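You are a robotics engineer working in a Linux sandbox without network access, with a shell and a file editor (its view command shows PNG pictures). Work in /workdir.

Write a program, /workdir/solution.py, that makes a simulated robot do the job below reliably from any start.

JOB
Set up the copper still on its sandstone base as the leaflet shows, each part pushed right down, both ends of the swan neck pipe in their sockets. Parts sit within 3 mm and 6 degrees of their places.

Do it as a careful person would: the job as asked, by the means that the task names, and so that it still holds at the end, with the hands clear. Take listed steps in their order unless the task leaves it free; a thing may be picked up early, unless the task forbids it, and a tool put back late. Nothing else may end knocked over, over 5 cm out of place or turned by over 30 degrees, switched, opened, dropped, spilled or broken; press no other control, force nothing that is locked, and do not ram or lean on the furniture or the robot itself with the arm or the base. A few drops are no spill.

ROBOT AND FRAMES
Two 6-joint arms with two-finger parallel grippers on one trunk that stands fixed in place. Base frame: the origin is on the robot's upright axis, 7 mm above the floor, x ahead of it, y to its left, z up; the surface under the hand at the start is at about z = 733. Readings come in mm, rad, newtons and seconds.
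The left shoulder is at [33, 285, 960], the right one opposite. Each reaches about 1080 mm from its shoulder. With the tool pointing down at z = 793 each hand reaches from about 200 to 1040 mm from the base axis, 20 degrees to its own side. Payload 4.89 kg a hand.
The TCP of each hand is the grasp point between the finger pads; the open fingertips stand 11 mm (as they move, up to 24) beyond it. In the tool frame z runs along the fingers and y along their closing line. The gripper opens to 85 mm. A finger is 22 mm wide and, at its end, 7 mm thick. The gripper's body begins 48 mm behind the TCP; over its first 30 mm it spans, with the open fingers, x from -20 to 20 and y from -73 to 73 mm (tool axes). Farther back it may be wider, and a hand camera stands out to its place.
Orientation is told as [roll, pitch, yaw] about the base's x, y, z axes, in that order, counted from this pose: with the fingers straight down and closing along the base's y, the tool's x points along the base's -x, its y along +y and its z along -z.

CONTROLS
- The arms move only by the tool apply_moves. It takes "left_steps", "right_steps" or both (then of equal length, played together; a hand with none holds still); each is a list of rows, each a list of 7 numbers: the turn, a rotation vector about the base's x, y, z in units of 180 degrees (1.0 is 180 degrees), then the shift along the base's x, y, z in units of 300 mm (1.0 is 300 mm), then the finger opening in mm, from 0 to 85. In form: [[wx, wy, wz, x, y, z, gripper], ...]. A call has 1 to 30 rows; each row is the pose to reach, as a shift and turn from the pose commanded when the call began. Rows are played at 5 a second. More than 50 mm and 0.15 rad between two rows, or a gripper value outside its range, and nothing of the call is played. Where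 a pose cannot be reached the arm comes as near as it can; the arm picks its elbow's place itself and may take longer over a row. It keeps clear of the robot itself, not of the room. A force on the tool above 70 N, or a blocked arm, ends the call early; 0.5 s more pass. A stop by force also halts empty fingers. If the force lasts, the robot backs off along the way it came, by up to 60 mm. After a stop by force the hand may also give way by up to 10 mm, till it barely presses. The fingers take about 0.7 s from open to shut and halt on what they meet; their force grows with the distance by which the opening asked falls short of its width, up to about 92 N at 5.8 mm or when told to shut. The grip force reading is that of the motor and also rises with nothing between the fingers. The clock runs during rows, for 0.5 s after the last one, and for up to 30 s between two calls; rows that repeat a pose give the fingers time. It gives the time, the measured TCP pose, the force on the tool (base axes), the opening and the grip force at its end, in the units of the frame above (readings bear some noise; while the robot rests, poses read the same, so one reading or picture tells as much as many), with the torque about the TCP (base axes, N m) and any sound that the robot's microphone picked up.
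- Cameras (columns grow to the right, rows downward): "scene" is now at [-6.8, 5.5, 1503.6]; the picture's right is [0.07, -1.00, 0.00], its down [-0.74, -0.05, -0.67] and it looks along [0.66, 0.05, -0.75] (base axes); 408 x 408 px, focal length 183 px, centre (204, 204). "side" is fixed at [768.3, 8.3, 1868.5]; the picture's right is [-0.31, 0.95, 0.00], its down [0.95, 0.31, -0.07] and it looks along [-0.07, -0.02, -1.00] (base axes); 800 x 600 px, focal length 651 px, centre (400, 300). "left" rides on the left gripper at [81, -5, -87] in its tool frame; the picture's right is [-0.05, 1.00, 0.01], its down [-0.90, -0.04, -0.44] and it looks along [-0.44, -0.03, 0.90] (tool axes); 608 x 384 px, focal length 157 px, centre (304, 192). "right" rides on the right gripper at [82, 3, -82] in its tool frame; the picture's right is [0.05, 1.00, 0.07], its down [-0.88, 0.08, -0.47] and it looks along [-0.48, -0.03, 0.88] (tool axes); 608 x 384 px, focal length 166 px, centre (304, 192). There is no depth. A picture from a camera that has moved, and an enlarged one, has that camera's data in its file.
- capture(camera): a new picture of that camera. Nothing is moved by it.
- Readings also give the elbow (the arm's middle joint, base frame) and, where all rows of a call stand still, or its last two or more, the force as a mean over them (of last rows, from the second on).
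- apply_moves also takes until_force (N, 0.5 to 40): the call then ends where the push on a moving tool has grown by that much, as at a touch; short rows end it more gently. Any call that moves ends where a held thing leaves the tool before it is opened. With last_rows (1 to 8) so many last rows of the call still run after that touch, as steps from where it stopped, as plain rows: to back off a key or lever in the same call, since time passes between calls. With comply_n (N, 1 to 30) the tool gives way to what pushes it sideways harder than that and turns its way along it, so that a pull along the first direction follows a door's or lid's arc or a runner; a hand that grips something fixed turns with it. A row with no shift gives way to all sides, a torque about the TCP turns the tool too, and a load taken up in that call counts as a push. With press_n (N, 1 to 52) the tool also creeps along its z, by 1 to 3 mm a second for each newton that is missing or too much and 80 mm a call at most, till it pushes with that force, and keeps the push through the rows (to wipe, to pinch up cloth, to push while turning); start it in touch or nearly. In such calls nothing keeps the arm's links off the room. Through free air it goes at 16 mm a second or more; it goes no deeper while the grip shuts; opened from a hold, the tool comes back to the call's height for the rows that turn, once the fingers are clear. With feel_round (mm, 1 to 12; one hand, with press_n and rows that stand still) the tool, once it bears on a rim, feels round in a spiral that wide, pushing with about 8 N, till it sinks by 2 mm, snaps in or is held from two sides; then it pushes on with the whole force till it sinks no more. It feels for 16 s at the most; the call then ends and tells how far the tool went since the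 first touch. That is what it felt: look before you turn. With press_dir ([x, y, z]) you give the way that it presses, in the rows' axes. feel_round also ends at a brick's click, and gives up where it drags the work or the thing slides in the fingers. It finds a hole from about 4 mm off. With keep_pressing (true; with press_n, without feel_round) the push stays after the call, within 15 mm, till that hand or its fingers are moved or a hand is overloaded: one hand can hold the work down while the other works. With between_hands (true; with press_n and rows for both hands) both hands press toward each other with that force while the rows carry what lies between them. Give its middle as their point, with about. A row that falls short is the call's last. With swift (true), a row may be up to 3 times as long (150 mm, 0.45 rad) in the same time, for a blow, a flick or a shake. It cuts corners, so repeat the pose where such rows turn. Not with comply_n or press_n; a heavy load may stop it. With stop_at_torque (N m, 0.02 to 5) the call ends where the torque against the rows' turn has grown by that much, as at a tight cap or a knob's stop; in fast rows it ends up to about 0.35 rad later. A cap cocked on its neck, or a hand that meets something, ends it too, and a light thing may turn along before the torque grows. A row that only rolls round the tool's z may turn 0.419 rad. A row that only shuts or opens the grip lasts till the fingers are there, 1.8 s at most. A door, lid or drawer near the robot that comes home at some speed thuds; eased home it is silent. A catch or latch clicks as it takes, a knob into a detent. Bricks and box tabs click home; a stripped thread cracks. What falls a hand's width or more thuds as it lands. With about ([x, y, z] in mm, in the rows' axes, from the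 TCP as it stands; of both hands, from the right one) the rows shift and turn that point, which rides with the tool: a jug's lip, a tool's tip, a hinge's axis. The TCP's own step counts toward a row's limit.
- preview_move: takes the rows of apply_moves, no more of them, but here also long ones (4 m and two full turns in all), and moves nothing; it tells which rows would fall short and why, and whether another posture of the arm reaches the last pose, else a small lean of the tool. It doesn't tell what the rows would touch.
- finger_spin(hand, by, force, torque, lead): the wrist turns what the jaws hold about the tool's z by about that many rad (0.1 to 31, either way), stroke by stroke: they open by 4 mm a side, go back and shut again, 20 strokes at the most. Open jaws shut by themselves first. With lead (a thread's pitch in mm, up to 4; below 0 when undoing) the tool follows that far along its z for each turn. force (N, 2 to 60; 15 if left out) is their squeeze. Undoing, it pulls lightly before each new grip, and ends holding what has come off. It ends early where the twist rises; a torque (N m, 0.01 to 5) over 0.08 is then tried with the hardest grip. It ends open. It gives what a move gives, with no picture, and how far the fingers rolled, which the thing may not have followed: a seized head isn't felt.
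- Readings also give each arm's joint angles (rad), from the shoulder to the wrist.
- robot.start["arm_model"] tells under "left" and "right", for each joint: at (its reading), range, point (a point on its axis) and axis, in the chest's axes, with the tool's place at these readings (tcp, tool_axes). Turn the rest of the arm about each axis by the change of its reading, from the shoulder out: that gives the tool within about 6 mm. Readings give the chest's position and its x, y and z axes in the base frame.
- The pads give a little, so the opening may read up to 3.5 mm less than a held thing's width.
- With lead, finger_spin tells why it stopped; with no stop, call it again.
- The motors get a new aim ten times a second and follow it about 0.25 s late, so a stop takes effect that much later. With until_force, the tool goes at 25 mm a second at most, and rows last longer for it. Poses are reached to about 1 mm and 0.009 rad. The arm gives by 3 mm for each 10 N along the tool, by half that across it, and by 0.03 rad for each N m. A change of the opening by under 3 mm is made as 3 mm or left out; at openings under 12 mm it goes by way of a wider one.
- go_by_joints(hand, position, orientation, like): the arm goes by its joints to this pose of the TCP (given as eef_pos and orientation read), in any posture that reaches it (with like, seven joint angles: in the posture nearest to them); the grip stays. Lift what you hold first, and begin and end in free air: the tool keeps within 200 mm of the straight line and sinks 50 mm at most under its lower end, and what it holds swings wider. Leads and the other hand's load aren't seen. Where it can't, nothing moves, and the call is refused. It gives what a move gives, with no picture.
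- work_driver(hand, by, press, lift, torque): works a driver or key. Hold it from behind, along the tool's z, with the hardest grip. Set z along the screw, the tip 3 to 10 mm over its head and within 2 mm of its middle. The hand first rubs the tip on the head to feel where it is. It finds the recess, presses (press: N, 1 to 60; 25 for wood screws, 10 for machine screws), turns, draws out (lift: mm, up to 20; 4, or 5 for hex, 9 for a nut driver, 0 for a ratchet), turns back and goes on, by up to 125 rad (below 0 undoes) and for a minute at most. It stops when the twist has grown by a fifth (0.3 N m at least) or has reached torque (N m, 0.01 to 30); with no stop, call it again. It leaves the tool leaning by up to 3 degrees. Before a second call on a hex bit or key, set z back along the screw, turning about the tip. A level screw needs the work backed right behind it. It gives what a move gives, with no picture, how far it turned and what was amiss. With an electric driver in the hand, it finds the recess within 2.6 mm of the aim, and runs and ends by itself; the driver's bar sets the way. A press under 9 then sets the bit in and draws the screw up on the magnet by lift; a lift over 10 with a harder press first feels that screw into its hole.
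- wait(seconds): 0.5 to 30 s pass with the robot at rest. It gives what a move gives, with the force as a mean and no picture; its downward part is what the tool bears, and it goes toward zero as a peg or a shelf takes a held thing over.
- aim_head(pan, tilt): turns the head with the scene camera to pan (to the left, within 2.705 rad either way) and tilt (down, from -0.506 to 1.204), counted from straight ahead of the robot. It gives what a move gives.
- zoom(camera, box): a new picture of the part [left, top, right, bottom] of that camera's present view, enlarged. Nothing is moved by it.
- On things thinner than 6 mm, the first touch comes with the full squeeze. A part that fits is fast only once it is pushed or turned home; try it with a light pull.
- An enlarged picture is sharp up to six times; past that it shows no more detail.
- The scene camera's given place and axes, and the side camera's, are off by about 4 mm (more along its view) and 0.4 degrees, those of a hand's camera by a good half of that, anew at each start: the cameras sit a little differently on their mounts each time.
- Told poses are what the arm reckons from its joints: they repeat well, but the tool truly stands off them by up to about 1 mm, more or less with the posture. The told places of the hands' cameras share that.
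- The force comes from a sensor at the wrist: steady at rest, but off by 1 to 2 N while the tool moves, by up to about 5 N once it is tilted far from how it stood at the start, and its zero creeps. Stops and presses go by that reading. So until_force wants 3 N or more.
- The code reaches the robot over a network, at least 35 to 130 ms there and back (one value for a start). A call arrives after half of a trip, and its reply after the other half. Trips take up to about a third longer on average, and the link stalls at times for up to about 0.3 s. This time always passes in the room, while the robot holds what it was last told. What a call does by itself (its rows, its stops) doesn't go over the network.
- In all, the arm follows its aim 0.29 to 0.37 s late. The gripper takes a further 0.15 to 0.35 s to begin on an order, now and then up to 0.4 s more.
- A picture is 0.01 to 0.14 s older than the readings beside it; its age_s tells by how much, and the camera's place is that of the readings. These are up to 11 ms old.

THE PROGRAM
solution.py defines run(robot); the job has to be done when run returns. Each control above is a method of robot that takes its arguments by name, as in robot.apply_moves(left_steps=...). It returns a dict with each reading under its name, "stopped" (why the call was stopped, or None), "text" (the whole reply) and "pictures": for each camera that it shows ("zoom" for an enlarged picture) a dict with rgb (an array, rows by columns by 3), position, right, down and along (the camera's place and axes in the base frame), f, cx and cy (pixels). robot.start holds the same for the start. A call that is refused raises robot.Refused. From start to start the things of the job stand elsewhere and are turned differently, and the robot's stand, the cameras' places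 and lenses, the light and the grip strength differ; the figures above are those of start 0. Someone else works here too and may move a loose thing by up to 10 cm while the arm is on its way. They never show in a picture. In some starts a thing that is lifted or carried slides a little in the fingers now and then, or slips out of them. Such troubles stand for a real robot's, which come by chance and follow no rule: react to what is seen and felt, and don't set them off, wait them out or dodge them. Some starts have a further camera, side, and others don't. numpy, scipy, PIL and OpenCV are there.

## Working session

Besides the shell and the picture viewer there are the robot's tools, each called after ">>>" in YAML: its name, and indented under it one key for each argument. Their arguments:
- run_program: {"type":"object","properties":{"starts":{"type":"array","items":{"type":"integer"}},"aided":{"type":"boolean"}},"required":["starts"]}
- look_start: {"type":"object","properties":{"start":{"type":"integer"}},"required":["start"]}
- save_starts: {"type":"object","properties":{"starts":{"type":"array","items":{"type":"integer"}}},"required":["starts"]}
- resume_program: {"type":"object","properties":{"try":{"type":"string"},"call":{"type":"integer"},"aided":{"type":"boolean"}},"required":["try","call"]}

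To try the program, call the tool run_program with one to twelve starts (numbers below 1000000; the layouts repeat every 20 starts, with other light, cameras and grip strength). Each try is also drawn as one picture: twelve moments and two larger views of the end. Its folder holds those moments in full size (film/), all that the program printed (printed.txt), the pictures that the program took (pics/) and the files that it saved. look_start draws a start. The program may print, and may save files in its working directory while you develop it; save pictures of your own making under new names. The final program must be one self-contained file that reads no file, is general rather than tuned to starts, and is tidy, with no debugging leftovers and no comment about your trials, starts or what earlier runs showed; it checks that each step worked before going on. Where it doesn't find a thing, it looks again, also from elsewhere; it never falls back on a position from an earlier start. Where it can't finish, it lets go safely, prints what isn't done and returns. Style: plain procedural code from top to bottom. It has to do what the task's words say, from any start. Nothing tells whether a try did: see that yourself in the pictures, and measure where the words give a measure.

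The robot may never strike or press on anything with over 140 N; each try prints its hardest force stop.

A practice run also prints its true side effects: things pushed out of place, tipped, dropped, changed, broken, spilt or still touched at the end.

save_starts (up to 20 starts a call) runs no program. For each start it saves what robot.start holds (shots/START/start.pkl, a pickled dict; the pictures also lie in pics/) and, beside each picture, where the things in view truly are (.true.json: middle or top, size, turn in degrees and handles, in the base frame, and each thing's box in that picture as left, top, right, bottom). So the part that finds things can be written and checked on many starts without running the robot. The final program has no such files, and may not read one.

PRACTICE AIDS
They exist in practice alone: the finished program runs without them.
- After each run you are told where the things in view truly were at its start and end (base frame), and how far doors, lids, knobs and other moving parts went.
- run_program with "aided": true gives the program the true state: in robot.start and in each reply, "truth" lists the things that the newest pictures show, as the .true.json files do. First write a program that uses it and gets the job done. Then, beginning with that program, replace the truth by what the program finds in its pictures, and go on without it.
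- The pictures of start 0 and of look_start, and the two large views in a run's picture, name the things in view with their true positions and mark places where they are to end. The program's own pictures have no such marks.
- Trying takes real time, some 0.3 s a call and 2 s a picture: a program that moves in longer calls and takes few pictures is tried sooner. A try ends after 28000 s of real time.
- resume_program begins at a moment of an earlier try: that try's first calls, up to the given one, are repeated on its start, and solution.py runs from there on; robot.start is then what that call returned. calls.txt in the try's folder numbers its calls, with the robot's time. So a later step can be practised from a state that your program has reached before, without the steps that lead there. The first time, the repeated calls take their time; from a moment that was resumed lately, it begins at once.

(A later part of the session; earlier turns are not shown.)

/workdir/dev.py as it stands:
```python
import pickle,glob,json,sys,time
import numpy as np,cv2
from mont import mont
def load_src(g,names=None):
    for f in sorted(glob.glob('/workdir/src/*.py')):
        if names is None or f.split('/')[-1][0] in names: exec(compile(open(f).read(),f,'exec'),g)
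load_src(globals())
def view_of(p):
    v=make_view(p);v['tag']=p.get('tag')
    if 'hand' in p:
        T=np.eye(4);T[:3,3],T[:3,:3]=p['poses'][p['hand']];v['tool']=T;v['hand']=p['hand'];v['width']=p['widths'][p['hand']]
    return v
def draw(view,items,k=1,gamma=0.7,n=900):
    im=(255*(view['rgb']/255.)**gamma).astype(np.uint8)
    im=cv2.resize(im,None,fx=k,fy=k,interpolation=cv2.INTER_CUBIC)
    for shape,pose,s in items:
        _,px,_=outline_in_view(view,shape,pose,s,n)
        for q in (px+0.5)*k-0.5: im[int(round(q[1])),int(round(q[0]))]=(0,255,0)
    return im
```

```bash
cd /workdir && ls runs/010_start100 runs/010_start100/film; cat runs/010_start100/printed.txt | head -3; cat runs/010_start123/trace.txt | tail -n +25 | cut -c1-140
```

```text
runs/010_start100:
calls.txt
film
film.png
log.pkl
pics
printed.txt
solution.py
trace.txt

runs/010_start100/film:
00_0s.png
01_29s.png
02_51s.png
03_76s.png
04_100s.png
05_121s.png
06_152s.png
07_183s.png
08_230s.png
09_286s.png
10_339s.png
11_403s.png
64.2 burner Trouble: stopped in row 6 (left hand): the held thing left the tool; the co
321.6 cooler Trouble: the cooler stops 12 mm short of its seat.
333.3 cooler Trouble: the cooler stops 11 mm short of its seat.
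    8 with_riders T holder 0.93 [-0.  0. -0.] 0.997
    8 FIND pot 0.99 [609.7 259.1 748.7] 0
    8 FIND cooler 0.97 [ 504.7 -285.3  748.7] 0
    8 FIND dome 0.92 [854.9  97.6 748.7] 0
    8 FIND column 0.97 [595.9 170.6 748.7] 0
    8 FIND burner 0.91 [825.2 -46.9 748.7] 0
    8 FIND stove 0.99 [ 687.5 -299.   748.7] 0
    8 FIND bracket 0.76 [ 515.9 -116.   748.7] 0
    8 FIND flask 0.93 [464.1 -12.4 748.7] 0
44.4 GRIP burner right [825.2 -46.9 781.6] yaw -28 lean -0
    9 refind T burner 0.89 [ 1.1 -0.2  0. ] 1.001
    9 refind T dome 0.91 [1.9 0.4 0. ] 1.005
55.5 GRIP burner right [826.2 -47.1 781.6] yaw -31 lean -0
    lower 8 False z 781.8 dev [ 0.5 -0.   0.2] [-0.2, 0.0, 0.5]
    10 take T burner 0.85 [ 0.4 -0.   0. ] 1.001
    11 check_load T burner 0.66 [ 0.4 -0.  -0.4] 1.001
    11 check_load burner 0.66 [ 0.4 -0.  -0.4] 1.001
    load change [-0.4  0.1  0.4] [ 0.  -0.1  0. ] w 40.0
    11 refind T base 0.96 [ 0.4 -0.2  0. ] 1.001
    12 check_load T burner 0.75 [-0.3  0.   0.3] 1.001
    12 check_load burner 0.75 [-0.3  0.   0.3] 1.001
    load change [ 0.3 -0.1 -0.3] [ 0.   0.1 -0. ] w 40.0
    lower 8 True z 803.0 dev [0.8 0.1 0. ] [-0.6, 0.9, 1.4]
    HIGH burner -0.1 70.8
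    13 sits T burner 0.92 [-1.3  0.2 -0. ] 1.000
74.8 GRIP stove right [ 687.5 -299.   797.2] yaw -45 lean -0
    14 refind T stove 0.90 [-0.9 -1.8  0. ] 0.996
    14 refind T holder 0.92 [-1.1 -1.6  0. ] 0.997
78.4 GRIP stove right [ 686.7 -300.8  797.2] yaw -43 lean -0
    lower 8 False z 797.5 dev [-0.1 -0.   0.3] [-0.1, -0.3, 0.2]
    15 take T stove 0.57 [ 0.3 -0.   0. ] 1.001
    16 check_load T stove 0.64 [ 0.2  0.1 -0.2] 1.001
    16 check_load stove 0.64 [ 0.2  0.1 -0.2] 1.001
    load change [-0.2  0.1  0.2] [-0.1 -0.4 -0. ] w 63.2
    16 refind T base 0.95 [ 0.   0.1 -0. ] 1.001
    17 check_load T stove 0.71 [-0.1  0.   0.1] 1.001
    17 check_load stove 0.71 [-0.1  0.   0.1] 1.001
    load change [ 0.1 -0.  -0.1] [-0.   0.3  0. ] w 63.2
    lower 8 True z 818.7 dev [ 0.3 -0.2  0. ] [-0.2, 0.3, 0.8]
    HIGH stove -0.1 97.1
    18 sits T stove 0.78 [-0.5 -0.  -0. ] 0.996
100.9 GRIP pot left [609.7 259.1 827.4] yaw -47 lean 0
    19 refind T pot 0.99 [ 1.1  2.  -0. ] 0.997
    19 refind T column 0.96 [ 0.   1.5 -0. ] 1.002
    19 refind T bracket 0.00 [-0.2 -2.4  0. ] 1.000
    19 refind bracket 0.00
    19 refind T flask 0.97 [-1.7 -1.1 -0. ] 0.996
108.8 GRIP pot left [610.8 261.1 827.4] yaw -50 lean -0
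    lower 8 False z 826.9 dev [-0.  -0.1 -0.5] [0.3, -0.3, 0.5]
    20 take T pot 0.95 [ 0.2  0.5 -0. ] 1.004
    21 check_load T pot 0.93 [-0.1 -0.1 -0.2] 1.004
    21 check_load pot 0.93 [-0.1 -0.1 -0.2] 1.004
    load change [-0.  -0.2  0.2] [-0.   0.2  0. ] w 51.6
    21 refind T base 0.86 [-1.1  1.  -0. ] 1.001
    21 sits T stove 0.77 [-0.1 -0.3  0. ] 0.988
    22 check_load T pot 0.94 [-0.1  0.1  0.1] 1.004
    22 check_load pot 0.94 [-0.1  0.1  0.1] 1.004
    load change [ 0.1 -0.  -0.1] [ 0.  0. -0.] w 51.6
    lower 8 True z 900.5 dev [ 0.5 -0.1  0. ] [0.1, -0.7, -1.0]
    HIGH pot -0.8 125.0
    23 sits T pot 0.95 [-0.5  0.6 -0. ] 1.000
128.5 GRIP column left [596.  172.1 785. ] yaw -60 lean -0
    24 refind T column 0.79 [-0.1  0.3 -0. ] 1.005
    24 refind column 0.79 [-0.1  0.3 -0. ] 1.005
    24 FIND column 0.79 [595.9 172.5 748.7] 0
    24 refind T dome 0.00 [0. 0. 0.] 1.000
    24 refind dome 0.00
    24 refind T bracket 0.00 [-0.  0.  0.] 1.000
    24 refind bracket 0.00
    24 refind T flask 0.97 [ 0.3  0.6 -0. ] 0.997
131.1 GRIP column left [595.9 172.5 785. ] yaw -60 lean -0
    lower 8 False z 784.6 dev [ 0.5 -0.1 -0.4] [0.2, -0.1, 0.8]
    25 take T column 0.81 [ 0.7 -0.3  0. ] 1.007
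    26 check_load T column 0.73 [ 0.  -0.5 -0.2] 1.007
    26 check_load column 0.73 [ 0.  -0.5 -0.2] 1.007
    load change [-0.4 -0.2  0.2] [ 0.  -0.2 -0. ] w 50.4
    26 refind T base 0.99 [-0.1  0.4 -0. ] 1.000
    26 sits T pot 0.95 [-0.1 -0.4  0. ] 0.990
    27 check_load T column 0.78 [-0.3  0.5  0.4] 1.007
    27 check_load column 0.78 [-0.3  0.5  0.4] 1.007
    load change [ 0.6 -0.  -0.3] [ 0.   0.5 -0. ] w 50.4
    lower 8 True z 927.0 dev [ 0.6 -0.   0. ] [-0.5, -0.1, 1.6]
    HIGH column -0.6 147.8
    28 sits T column 0.79 [-0.7  0.2  0. ] 1.004
151.4 GRIP dome left [856.8  98.  775.5] yaw -32 lean 0
    29 refind T dome 0.88 [-0.4  0.6  0. ] 1.005
154.1 GRIP dome left [856.5  98.6 775.5] yaw -31 lean -0
    lower 8 False z 775.5 dev [ 0.1 -0.3  0. ] [0.4, 0.0, 1.2]
    30 take T dome 0.79 [-0.2  0.  -0. ] 1.008
    31 check_load T dome 0.73 [ 0.1 -0.1  0.7] 1.008
    31 check_load dome 0.74 [ 0.2 -0.1  0.6] 1.008
    load change [-0.2  0.  -0.7] [ 0.1 -0.8  0. ] w 60.4
    31 refind T base 0.95 [-0.1 -0.1  0. ] 1.001
    31 sits T column 0.77 [0.5 0.1 0. ] 1.004
    32 check_load T dome 0.78 [-0.1 -0.2  0.2] 1.008
    32 check_load dome 0.78 [-0.1 -0.1  0.2] 1.008
    load change [ 0.  -0.2 -0.2] [ 0.  -0.5  0. ] w 60.4
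    lower 8 True z 951.0 dev [ 0.6 -0.3  0. ] [0.2, -0.3, 1.6]
    HIGH dome 0.4 171.2
    33 sits T dome 0.93 [-0.5  0.6 -0. ] 1.007
174.8 GRIP flask right [462.8 -13.  788.4] yaw 72 lean 0
    34 refind T flask 0.78 [ 0.4  1.1 -0. ] 1.001
    34 refind flask 0.78 [0.4 1.1 0. ] 1.001
    34 FIND flask 0.78 [463.2 -11.9 748.7] 0
    34 refind T base 0.98 [ 1.7 -0.5  0. ] 1.003
    34 refind T bracket 0.67 [-0.8 -0.4  0. ] 1.000
    34 refind bracket 0.67 [-0.8 -0.4  0. ] 1.000
183.5 GRIP flask right [463.2 -11.9 788.4] yaw 76 lean 0
    lower 8 False z 788.4 dev [-0.5 -0.   0. ] [0.2, 0.0, 0.3]
    35 take T flask 0.85 [-0.2  0.2 -0. ] 1.003
    36 check_load T flask 0.75 [ 0.2  0.2 -0.1] 1.003
    36 check_load flask 0.75 [ 0.2  0.2 -0.1] 1.003
    load change [-0.2  0.2  0.1] [-0.1 -0.   0. ] w 43.2
    36 refind T base 0.97 [ 0.1 -0.6  0. ] 1.000
    37 check_load T flask 0.66 [-0.  -0.   0.2] 1.003
    37 check_load flask 0.66 [-0.  -0.   0.2] 1.003
    load change [ 0.  -0.  -0.2] [ 0.  -0.2  0. ] w 43.2
    lower 8 True z 809.4 dev [ 0.3 -0.   0. ] [0.1, 0.1, 1.8]
    HIGH flask -0.2 202.9
    38 sits T flask 0.66 [-1.  0. -0.] 1.004
206.4 GRIP bracket right [ 515.1 -116.5  776.8] yaw 83 lean 0
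    39 refind T bracket 0.88 [-0.2  0.5 -0. ] 0.999
    39 refind T base 0.92 [-0.2  0.8 -0. ] 1.001
210.1 GRIP bracket right [ 514.8 -116.   776.8] yaw 83 lean 0
    lower 8 False z 777.0 dev [0.2 0.3 0.2] [0.3, 0.3, 1.0]
    40 take T bracket 0.82 [-0.3 -0.1  0. ] 1.001
    41 check_load T bracket 0.68 [ 0.   0.3 -0.8] 1.001
    41 check_load bracket 0.69 [ 0.1  0.3 -0.1] 1.001
    load change [0.  0.3 0.8] [-0.   0.7  0.1] w 23.2
    41 refind T base 0.93 [-0.5 -0.3 -0. ] 1.000
    42 check_load T bracket 0.61 [-0.  -0.   0.1] 1.001
    42 check_load bracket 0.63 [ 0.1 -0.   0.9] 1.001
    load change [ 0.  -0.  -0.1] [-0.   0.1  0. ] w 23.2
    lower 8 True z 870.8 dev [-0.1 -0.1  0. ] [-1.3, -0.2, -1.0]
    HIGH bracket -0.3 227.5
    43 sits T bracket 0.55 [-0.  -0.1 -0. ] 0.998
231.1 GRIP cooler right [ 504.7 -285.3  814. ] yaw -16 lean -0
    44 refind T cooler 0.96 [-1.1 -1.6 -0. ] 1.000
    44 refind T holder 0.92 [ 0.4 -0.3  0. ] 0.999
234.0 GRIP cooler right [ 503.6 -286.9  814. ] yaw -14 lean -0
    lower 8 False z 814.2 dev [ 0.3 -0.1  0.2] [-0.1, 0.0, 0.3]
    45 take T cooler 0.79 [-0.2 -0.1 -0. ] 0.997
    46 check_load T cooler 0.21 [-2.3  0.  -2.1] 0.997
    46 check_load cooler 0.55 [  2.3   0.  -16.9] 0.997
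    load change [-2.2  0.2 16.9] [-0.  -8.1 -0. ] w 54.5
    46 refind T base 0.99 [-0.3 -0.  -0. ] 0.999
    46 sits T bracket 0.49 [0.4 0.4 0. ] 0.998
    47 check_load T cooler 0.57 [-0.2  0.1 -0.5] 0.997
    47 check_load cooler 0.76 [-1.6  0.1 -6.6] 0.997
    load change [ 0.7 -0.1  6.7] [-0.   7.9  0. ] w 54.5
    lower 8 True z 927.0 dev [0.7 0.1 0. ] [-0.8, 0.1, 0.4]
    HIGH cooler -0.9 252.5
    48 sits T cooler 0.89 [-2.6  0.3 -0. ] 0.998
256.1 GRIP pipe right [ 807.5 -338.3  858.8] yaw 69 lean 0
    49 refind T holder 0.90 [ 0.2  0.5 -0. ] 0.997
    49 refind T base 0.71 [ 0.6 -0.9  0. ] 0.999
    49 refind base 0.62 [ 0.6 -0.9 -0. ] 0.999
    49 with_riders T base 0.71 [-0.  0. -0.] 0.999
259.4 GRIP pipe right [ 807.8 -337.7  858.8] yaw 69 lean 0
    lower 8 False z 858.8 dev [-0.3  0.2 -0. ] [-0.7, -0.3, 0.5]
    50 take T pipe 0.88 [-0.1  0.7 -0. ] 0.997
    51 check_load T pipe 0.78 [ 0.1  0.8 -0.6] 0.997
    51 check_load pipe 0.78 [ 0.5  4.  -2.1] 0.997
    load change [-0.8  0.   0.6] [ 0.  -0.6 -0.1] w 16.8
    51 refind T base 0.89 [-0.2  0.3 -0. ] 0.999
    51 sits T dome 0.91 [-0.8  0.7 -0. ] 1.003
    51 sits T cooler 0.93 [0.4 0.9 0. ] 1.000
    52 check_load T pipe 0.81 [-0.1  0.2 -0. ] 0.997
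    52 check_load pipe 0.83 [-0.1  0.3  0. ] 0.997
    load change [-0.2  0.1  0. ] [ 0.  -0.1 -0. ] w 16.8
    lower 8 True z 1020.4 dev [-0.5  1.   0. ] [-0.2, -1.0, 2.3]
    lower 16 True z 1020.3 dev [-0.5  0.6  0. ] [-0.3, 0.1, 0.9]
    lower 28 True z 1020.0 dev [0.1 0.8 0. ] [-1.4, 0.1, 0.9]
    HIGH pipe 5.8 279.1
!! 279.1 Trouble: the pipe stops 6 mm short of its seat.
    53 check_load T pipe 0.79 [-0.5 -4.9 -0.2] 0.997
    53 check_load pipe 0.79 [-0.6 -6.1  0.3] 0.997
    load change [ 4.9 -0.   0.3] [-0.   3.6  0.1] w 16.4
    53 refind T base 0.87 [-0.2  0.6 -0. ] 0.999
    53 sits T dome 0.95 [ 3.4 -2.4 -0. ] 0.997
    53 sits T cooler 0.91 [ 0.5 -1.  -0. ] 0.999
    54 check_load T pipe 0.80 [-0.1 -0.7  0.4] 0.997
    54 check_load pipe 0.81 [-0.3 -2.1  1. ] 0.997
    load change [ 0.7  0.1 -0.4] [0.  0.3 0. ] w 16.4
    lower 8 True z 1026.0 dev [-0.1 -0.2  0. ] [-0.2, -0.1, 0.9]
    lower 16 True z 1026.0 dev [-0.3  0.1  0. ] [-0.3, 0.2, 1.9]
    lower 28 True z 1026.2 dev [0.3 0.4 0. ] [-0.3, 0.5, 1.2]
    HIGH pipe 12.1 290.3
!! 290.3 Trouble: the pipe stops 12 mm short of its seat.
    55 check_load T pipe 0.83 [-0.  -0.5 -0.1] 0.997
    55 check_load pipe 0.83 [-0.1 -0.7  0. ] 0.997
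    load change [ 0.4 -0.1  0. ] [-0.  -0.2  0.1] w 16.4
    lower 6 True z 872.6 dev [0.7 0.  0. ] [0.2, 0.0, 1.4]
301.1 EXTRA {'heard': 'thud'}
302.9 GRIP pipe right [ 808.5 -337.7  872.1] yaw 69 lean -0
    56 refind T pipe 0.14 [-0.1  3.   1.7] 1.000
    56 refind pipe 0.24 [-16.1  11.2  -2.8] 1.000
    56 FIND pipe 0.77 [ 841.3 -399.4  753.1] 88
    56 refind T base 0.82 [0.2 0.  0. ] 0.999
    56 refind T holder 0.91 [ 0.5 -0.4  0. ] 0.998
!! 304.9 Trouble: no hand can take the pipe where it is to go.
!! 304.9 Trouble: no hand can take the pipe where it is to go.
!! 304.9 Trouble: no hand can take the pipe where it is to go.
!! 304.9 Trouble: no hand can take the pipe where it is to go.
!! 304.9 Trouble: no hand can take the pipe where it is to go.
!! 304.9 Trouble: no hand can take the pipe where it is to go.
!! 304.9 Stopped: the pipe won't go in.
!! 309.8 Not done: pipe
```

View /workdir/runs/010_start123/film.png

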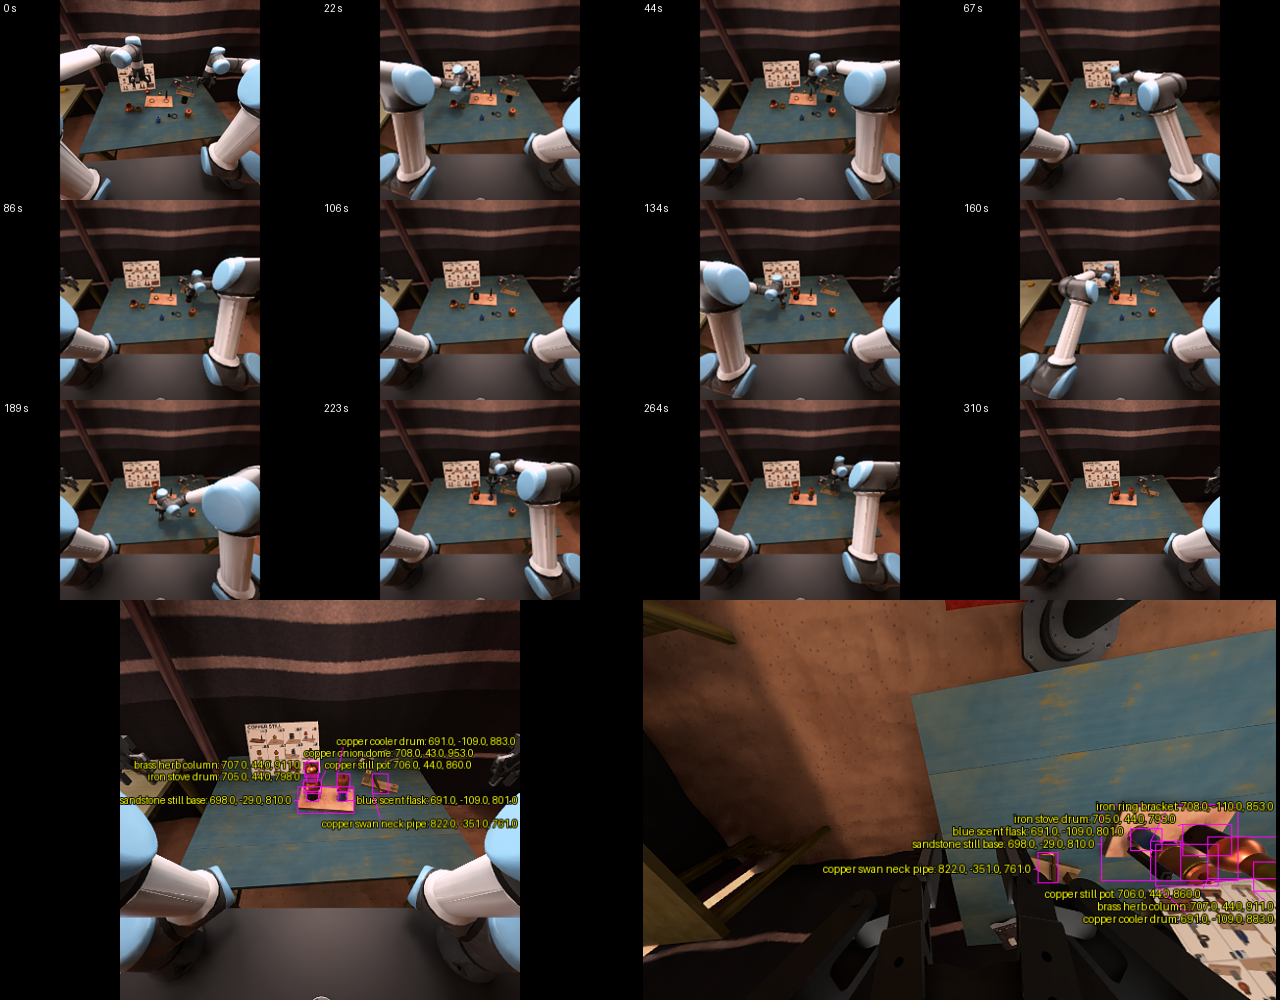

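```bash
cd /workdir && python3 lg.py 2 800 010_start123:51,52,53,54,55,56n
```

```text
(no output)
```

View /tmp/a.png

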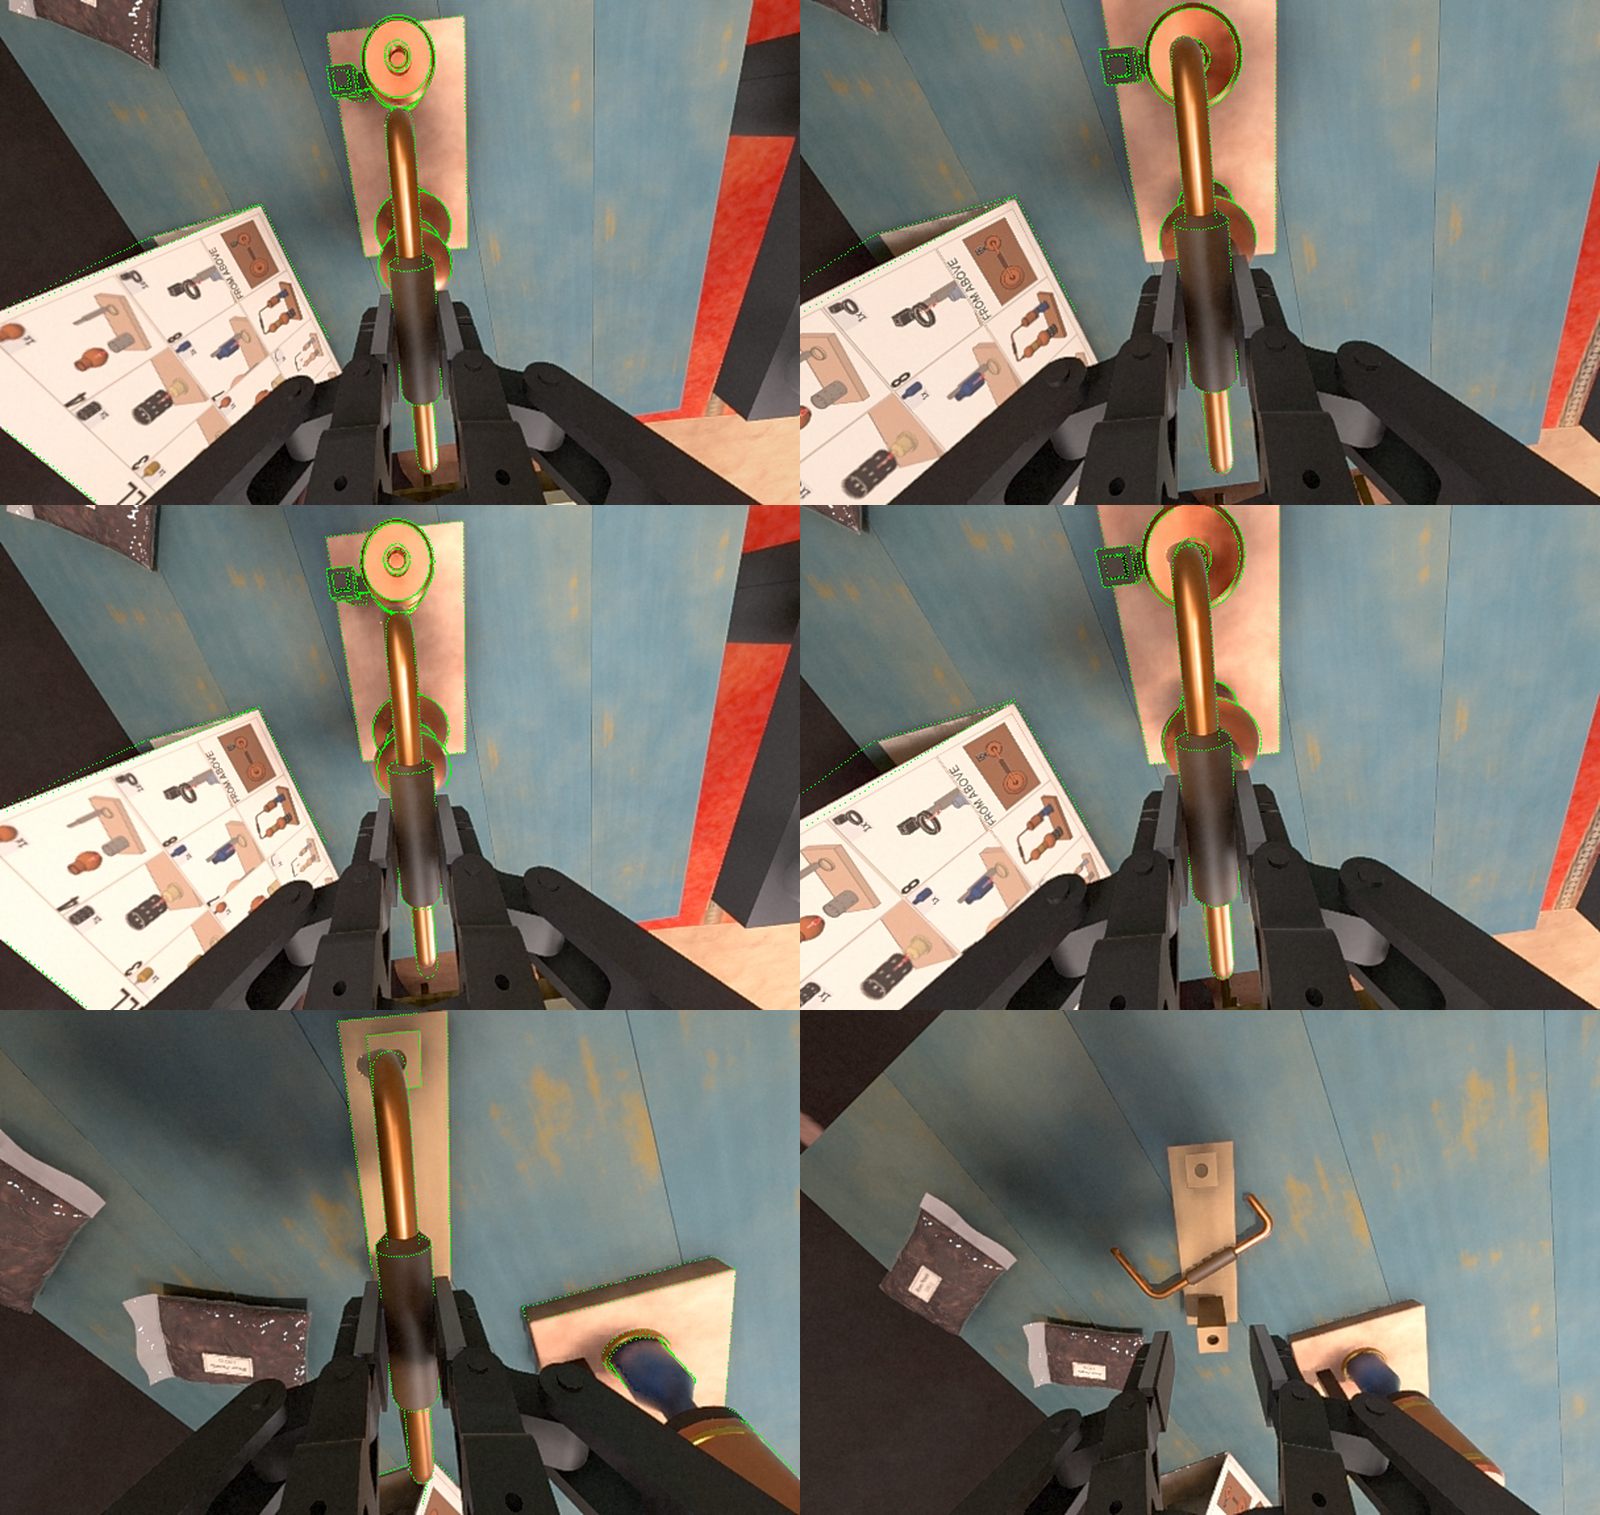

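```bash
cd /workdir && for r in 100 101 106 114; do echo == $r; grep -E "GRIP|load change|HIGH|!!|EXTRA|STOP" runs/010_start$r/trace.txt | awk '/load change/{gsub(/[][]/," "); if ($3*$3+$5*$5>2 || $7*$7>4) print; next} /GRIP/{if($3!=p)print; p=$3; next} {print}' | cut -c1-170; done
```

```text
== 100
43.0 GRIP burner left [683.2 313.9 765.8] yaw -32 lean -0
64.2 STOP stopped in row 6 (left hand): the held thing left the tool; the commanded pose i [(array([614.5, 122.6, 841. ]), 0.0, 'burner'), (array([ 439.9, -559.7, 1119.7]
!! 64.2 Trouble: stopped in row 6 (left hand): the held thing left the tool; the commanded pose is now the measured one.
    load change  -0.2  0.1  0.3   -0.  -2.6  0.   w 37.1
    load change  -0.8  0.1  1.3   -0.  1.  0.  w 37.1
    HIGH burner -0.4 113.4
117.0 GRIP stove right [ 678.6 -326.1  780.7] yaw 30 lean -0
    HIGH stove 0.0 141.8
145.3 GRIP pot right [495.5 308.3 808.4] yaw 72 lean 0
    HIGH pot -0.4 165.1
168.6 GRIP column left [835.4 293.9 769.1] yaw -31 lean -0
    HIGH column -0.9 193.3
196.9 GRIP dome right [ 752.3 -298.6  760.5] yaw 30 lean -0
    load change  -0.7 -0.   4.3    0.  -1.1  0.   w 57.1
    HIGH dome 0.8 222.1
225.7 GRIP flask left [844.6 123.4 772.1] yaw -53 lean -0
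    HIGH flask 0.6 254.4
258.0 GRIP bracket left [ 641.6 -209.4  761.3] yaw -155 lean 0
    load change  -0.7  0.2  1.9    0.  -2.6 -0.   w 21.8
    HIGH bracket -0.6 289.9
293.5 GRIP cooler right [ 840.3 -129.9  796.1] yaw 42 lean -0
    load change   7.7 -0.2 15.7    0.  -0.7 -0.   w 51.3
    load change  -3.2  0.1  5.7   -0.1  3.   0.   w 51.3
    HIGH cooler 11.6 321.6
!! 321.6 Trouble: the cooler stops 12 mm short of its seat.
    load change  -1.5  0.1  0.1   -0.1 -1.1  0.   w 51.3
    HIGH cooler 10.9 333.3
!! 333.3 Trouble: the cooler stops 11 mm short of its seat.
    HIGH cooler -1.1 374.3
378.0 GRIP pipe right [ 850.9 -317.9  837.1] yaw -82 lean -0
395.5 STOP stopped in row 10 (right hand): the held thing left the tool; the commanded pose [(array([ 440.2,  559.3, 1120.1]), 65.6, None), (array([ 712.2,  -40.3, 1012.9
395.5 EXTRA {'heard': 'thud'}
!! 395.5 Trouble: stopped in row 10 (right hand): the held thing left the tool; the commanded pose is now the measured one.
!! 400.9 Trouble: no hand can take the pipe where it is to go.
!! 400.9 Trouble: no hand can take the pipe where it is to go.
!! 400.9 Trouble: no hand can take the pipe where it is to go.
!! 400.9 Trouble: no hand can take the pipe where it is to go.
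!! 400.9 Trouble: no hand can take the pipe where it is to go.
!! 400.9 Trouble: no hand can take the pipe where it is to go.
!! 400.9 Trouble: no hand can take the pipe where it is to go.
!! 400.9 Stopped: the pipe won't go in.
!! 400.9 Not done: pipe
== 101
42.5 GRIP burner right [ 552.  -373.1  777.5] yaw -62 lean -0
59.9 STOP stopped in row 6 (right hand): the held thing left the tool; the commanded pose  [(array([ 439.6,  560.1, 1119.5]), 85.2, None), (array([ 598.6, -201. ,  830.3]
!! 59.9 Trouble: stopped in row 6 (right hand): the held thing left the tool; the commanded pose is now the measured one.
    load change  1.1 0.1 0.3   -0.1  8.9  0.   w 36.5
    HIGH burner 0.1 107.6
111.1 GRIP stove right [562.4 225.  792.1] yaw -1 lean -0
    HIGH stove -0.1 130.7
134.2 GRIP pot left [571.  414.5 818.5] yaw -26 lean 0
    HIGH pot -0.5 157.7
161.3 GRIP column left [779.7 121.7 780.8] yaw -57 lean 0
    HIGH column -0.8 179.7
183.2 GRIP dome right [843.2 -28.5 772.7] yaw 63 lean 0
    HIGH dome 0.6 208.5
212.0 GRIP flask right [478.8 231.2 783.7] yaw 84 lean -0
    HIGH flask 0.0 234.6
238.1 GRIP bracket left [ 530.9 -247.5  773.1] yaw 178 lean 0
    load change  -0.3  0.   1.     0.  -2.4 -0.   w 20.8
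    HIGH bracket -0.7 268.6
272.1 GRIP cooler left [509.6 -98.8 806.7] yaw -5 lean -0
    HIGH cooler -0.6 291.6
295.3 GRIP pipe right [ 669.7 -301.3  845.9] yaw 77 lean 0
    HIGH pipe 0.1 320.9
!! 328.3 The still is set up.
== 106
43.6 GRIP burner right [559.2 -82.1 782.2] yaw -41 lean -0
    HIGH burner 0.3 65.2
68.6 GRIP stove right [ 654.9 -237.6  797.9] yaw -80 lean 0
    HIGH stove 0.5 88.0
91.5 GRIP pot right [ 609.7 -338.6  828.4] yaw -97 lean -0
    HIGH pot -0.4 111.3
114.7 GRIP column left [719.4 177.1 785.6] yaw -46 lean 0
    HIGH column -0.9 139.3
142.8 GRIP dome right [1009.1 -305.1  778.2] yaw -152 lean 14
    HIGH dome -0.2 169.4
172.8 GRIP flask right [622.1 113.7 789.1] yaw -102 lean 0
    HIGH flask -0.2 195.8
199.2 GRIP bracket right [ 949.3 -114.6  779.4] yaw 49 lean -14
    HIGH bracket 0.2 217.5
220.9 GRIP cooler left [914.1  96.4 817.8] yaw -56 lean -29
    HIGH cooler 0.3 247.1
!! 250.7 Trouble: the cooler doesn't sit right.
    load change  -0.3  0.1  1.8   -0.1 -1.5 -0.   w 55.2
    HIGH cooler 0.3 274.8
278.3 GRIP pipe right [ 907.6 -357.9  860.1] yaw 110 lean -0
    HIGH pipe -0.3 296.8
!! 304.1 The still is set up.
== 114
42.2 GRIP burner left [ 664.9 -270.7  772.6] yaw -74 lean -14
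    HIGH burner 0.2 73.9
77.4 GRIP stove left [773.   62.3 785. ] yaw -101 lean 0
    HIGH stove 0.1 98.0
101.5 GRIP pot left [856.5 417.8 811.2] yaw -91 lean -0
    HIGH pot -0.5 120.0
123.6 GRIP column left [556.3 363.  773.9] yaw -90 lean 0
    HIGH column -0.7 142.6
146.2 GRIP dome left [904.8 -77.1 768.7] yaw -178 lean 29
    HIGH dome -0.5 167.4
171.0 GRIP flask left [685.6 542.9 776.7] yaw -115 lean 0
    HIGH flask 0.1 192.8
196.4 GRIP bracket left [591.4  11.5 766.2] yaw 60 lean 0
!! 204.9 Trouble: the bracket is not between the fingers.
    HIGH bracket -0.2 226.9
230.5 GRIP cooler right [960.2 -23.1 802.2] yaw 37 lean -29
    HIGH cooler -0.7 256.3
260.1 GRIP pipe left [ 765.  -118.2  840.2] yaw -60 lean -14
    HIGH pipe -0.2 286.0
!! 296.2 The still is set up.
```

```bash
cd /workdir && grep -n -B3 -A40 "GRIP cooler" runs/010_start100/trace.txt | sed -n '8,70p' | cut -c1-120; grep stove runs/010_start122/trace.txt | head -12; grep -B6 -A3 "doesn't sit" runs/010_start106/trace.txt; grep -B5 "not between" runs/010_start114/trace.txt
```

```text
181-    51 take T cooler 0.74 [-0.3 -0.4 -0. ] 0.995
182-    52 check_load T cooler 0.14 [-1.1 -2.5 -0.9] 0.995
183-    52 check_load cooler 0.56 [ -2.   -7.5 -15.7] 0.995
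184-    load change [ 7.7 -0.2 15.7] [ 0.  -0.7 -0. ] w 51.3
185-    52 refind T base 0.98 [ 0.9 -0.9 -0. ] 1.001
186-    52 sits T bracket 0.87 [0.3 0.2 0. ] 0.993
187-    53 check_load T cooler 0.58 [ 0.7  1.9 -1. ] 0.995
188-    53 check_load cooler 0.71 [ 0.8  3.  -5.7] 0.995
189-    load change [-3.2  0.1  5.7] [-0.1  3.   0. ] w 51.3
190-    lower 8 True z 912.5 dev [0.2 0.2 0. ] [-0.6, -0.2, 1.4]
191-    lower 16 True z 912.3 dev [0.1 0.1 0. ] [-0.5, -0.6, 2.0]
192-    lower 28 True z 912.3 dev [ 0.1 -0.1  0. ] [-0.4, 0.3, 2.7]
193-    HIGH cooler 11.6 321.6
194-!! 321.6 Trouble: the cooler stops 12 mm short of its seat.
195-    54 check_load T cooler 0.76 [ 0.3  1.5 -0. ] 0.995
196-    54 check_load cooler 0.81 [ 1.4  6.3 -2.4] 0.995
197-    load change [-1.5  0.1  0.1] [-0.1 -1.1  0. ] w 51.3
198-    54 refind T base 0.92 [-0.3  0.3  0. ] 1.000
199-    54 sits T bracket 0.80 [0.3 0.2 0. ] 0.994
200-    55 check_load T cooler 0.72 [-0.1  0.7 -0.7] 0.995
201-    55 check_load cooler 0.73 [-0.1  1.  -1. ] 0.995
202-    load change [-0.6  0.3  0.7] [-0.2 -0.1  0. ] w 51.3
203-    lower 8 True z 912.3 dev [ 0.2 -0.4  0. ] [0.0, -0.1, 1.3]
204-    lower 16 True z 912.2 dev [ 0.3 -0.6  0. ] [0.0, -0.2, 1.7]
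205-    lower 28 True z 912.2 dev [ 0.2 -0.2  0. ] [-0.6, 0.3, 2.6]
206-    HIGH cooler 10.9 333.3
207-!! 333.3 Trouble: the cooler stops 11 mm short of its seat.
208-    56 check_load T cooler 0.62 [-0.9 -0.  -0.5] 0.995
209-    56 check_load cooler 0.66 [-6.2  1.2 -2. ] 0.995
210-    load change [-0.9  0.3  0.5] [-0.1 -0.5  0. ] w 51.3
211-    lower 6 True z 819.5 dev [0.1 0.1 0. ] [0.0, 0.0, 1.1]
212:347.0 GRIP cooler left [640.1 270.1 797.1] yaw -45 lean -0
213-    57 refind T cooler 0.94 [-3.3 -2.4 -4.5] 1.000
214-    57 refind T base 0.97 [-0.8  0.5 -0. ] 1.000
215:357.0 GRIP cooler left [637.2 268.7 796.3] yaw -53 lean 0
216-    lower 8 False z 795.9 dev [-0.1 -0.  -0.4] [-0.2, 0.3, 0.3]
217-    58 take T cooler 0.86 [ 1.  -0.6 -1. ] 1.000
218-    59 check_load T cooler 0.89 [-0.1  0.2  0.4] 1.000
219-    59 check_load cooler 0.88 [-0.   0.1 -0.2] 1.000
220-    load change [ 0.2 -0.  -0.4] [-0.1 -0.7 -0. ] w 50.3
221-    59 refind T base 0.89 [0.2 0.1 0. ] 1.001
222-    59 sits T bracket 0.83 [ 0.2 -0.6 -0. ] 0.987
223-    60 check_load T cooler 0.83 [ 0.   0.3 -0.6] 1.000
224-    60 check_load cooler 0.83 [ 0.   0.3 -0.6] 1.000
225-    load change [0.2 0.2 0.6] [-0.1  0.3 -0. ] w 50.3
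226-    lower 8 True z 879.2 dev [ 0.1 -0.1  0. ] [-0.1, 0.2, 0.8]
227-    HIGH cooler -1.1 374.3
228-    61 sits T cooler 0.83 [ 0.5 -0.6 -0. ] 0.995
229-378.0 GRIP pipe right [ 850.9 -317.9  837.1] yaw -82 lean -0
230-    62 refind T holder 0.86 [0.3 0.4 0. ] 0.999
231-385.2 GRIP pipe right [ 851.2 -317.5  837.1] yaw -82 lean -0
232-    lower 8 False z 837.0 dev [ 0.  -0.1 -0.1] [-0.3, 0.3, 0.5]
233-    63 take T pipe 0.94 [ 0.1  0.2 -0. ] 0.996
234-395.5 STOP stopped in row 10 (right hand): the held thing left the tool; the commanded pose [(array([ 440.2,  559.3,
235-395.5 EXTRA {'heard': 'thud'}
236-!! 395.5 Trouble: stopped in row 10 (right hand): the held thing left the tool; the commanded pose is now the measur
237-    64 head_view base 0.93 [1.2 4.2 0. ] 1.003
238-    64 FIND pipe 0.91 [ 723.7 -126.5  723.6] 86
239-!! 400.9 Trouble: no hand can take the pipe where it is to go.
240-!! 400.9 Trouble: no hand can take the pipe where it is to go.
241-!! 400.9 Trouble: no hand can take the pipe where it is to go.
242-!! 400.9 Trouble: no hand can take the pipe where it is to go.
243-!! 400.9 Trouble: no hand can take the pipe where it is to go.
    8 FIND stove 0.97 [793.2 314.3 733.3] 0
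70.1 GRIP stove left [793.2 314.3 781.9] yaw -31 lean -0
    14 refind T stove 0.68 [0.1 0.2 0. ] 0.993
    14 refind stove 0.68 [0.1 0.2 0. ] 0.993
    14 FIND stove 0.69 [793.2 314.5 733.3] 0
78.2 GRIP stove left [793.2 314.5 781.9] yaw -28 lean -0
    15 take T stove 0.43 [-0.2 -0.3 -0. ] 0.993
!! 82.8 Trouble: the stove is not between the fingers.
82.8 GRIP stove left [793.2 314.5 781.9] yaw -28 lean -0
    16 refind T stove 0.70 [-0.3 -0.  -0. ] 0.992
    16 refind stove 0.70 [-0.3 -0.  -0. ] 0.992
    16 FIND stove 0.70 [793.  314.4 733.3] 0
    48 check_load T cooler 0.77 [-0.1  0.1  0. ] 1.007
    48 check_load cooler 0.77 [-0.1  0.1  0. ] 1.007
    load change [ 0.1  0.1 -0.1] [-0.  0. -0.] w 54.9
    lower 8 True z 909.2 dev [ 0.5 -0.1  0. ] [0.3, 0.4, -1.3]
    HIGH cooler 0.3 247.1
    49 sits T cooler 0.40 [-0.1 -0.3  0. ] 1.016
!! 250.7 Trouble: the cooler doesn't sit right.
250.7 GRIP cooler right [ 795.  -167.6  906.1] yaw 52 lean 0
    50 refind T cooler 0.70 [ 0.2  1.1 -4.9] 1.000
    50 refind cooler 0.89 [-4.  -1.4 -0.3] 1.000
196.4 GRIP bracket left [591.4  11.5 766.2] yaw 60 lean 0
    39 refind T bracket 0.88 [ 0.   0.9 -0. ] 1.001
201.2 GRIP bracket left [591.4  12.4 766.2] yaw 61 lean 0
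    lower 8 False z 766.9 dev [-0.2  0.1  0.7] [-0.1, -0.1, -0.3]
    40 take T bracket 0.00 [ 0.3 -0.5  0. ] 1.004
!! 204.9 Trouble: the bracket is not between the fingers.
```

```bash
cd /workdir && python3 lg.py 3 600 010_start100:51n,52n,54,55n,59n 010_start123:47n 010_start122:15,15n 010_start106:49 010_start114:40 010_start123:43,46
```

```text
(no output)
```

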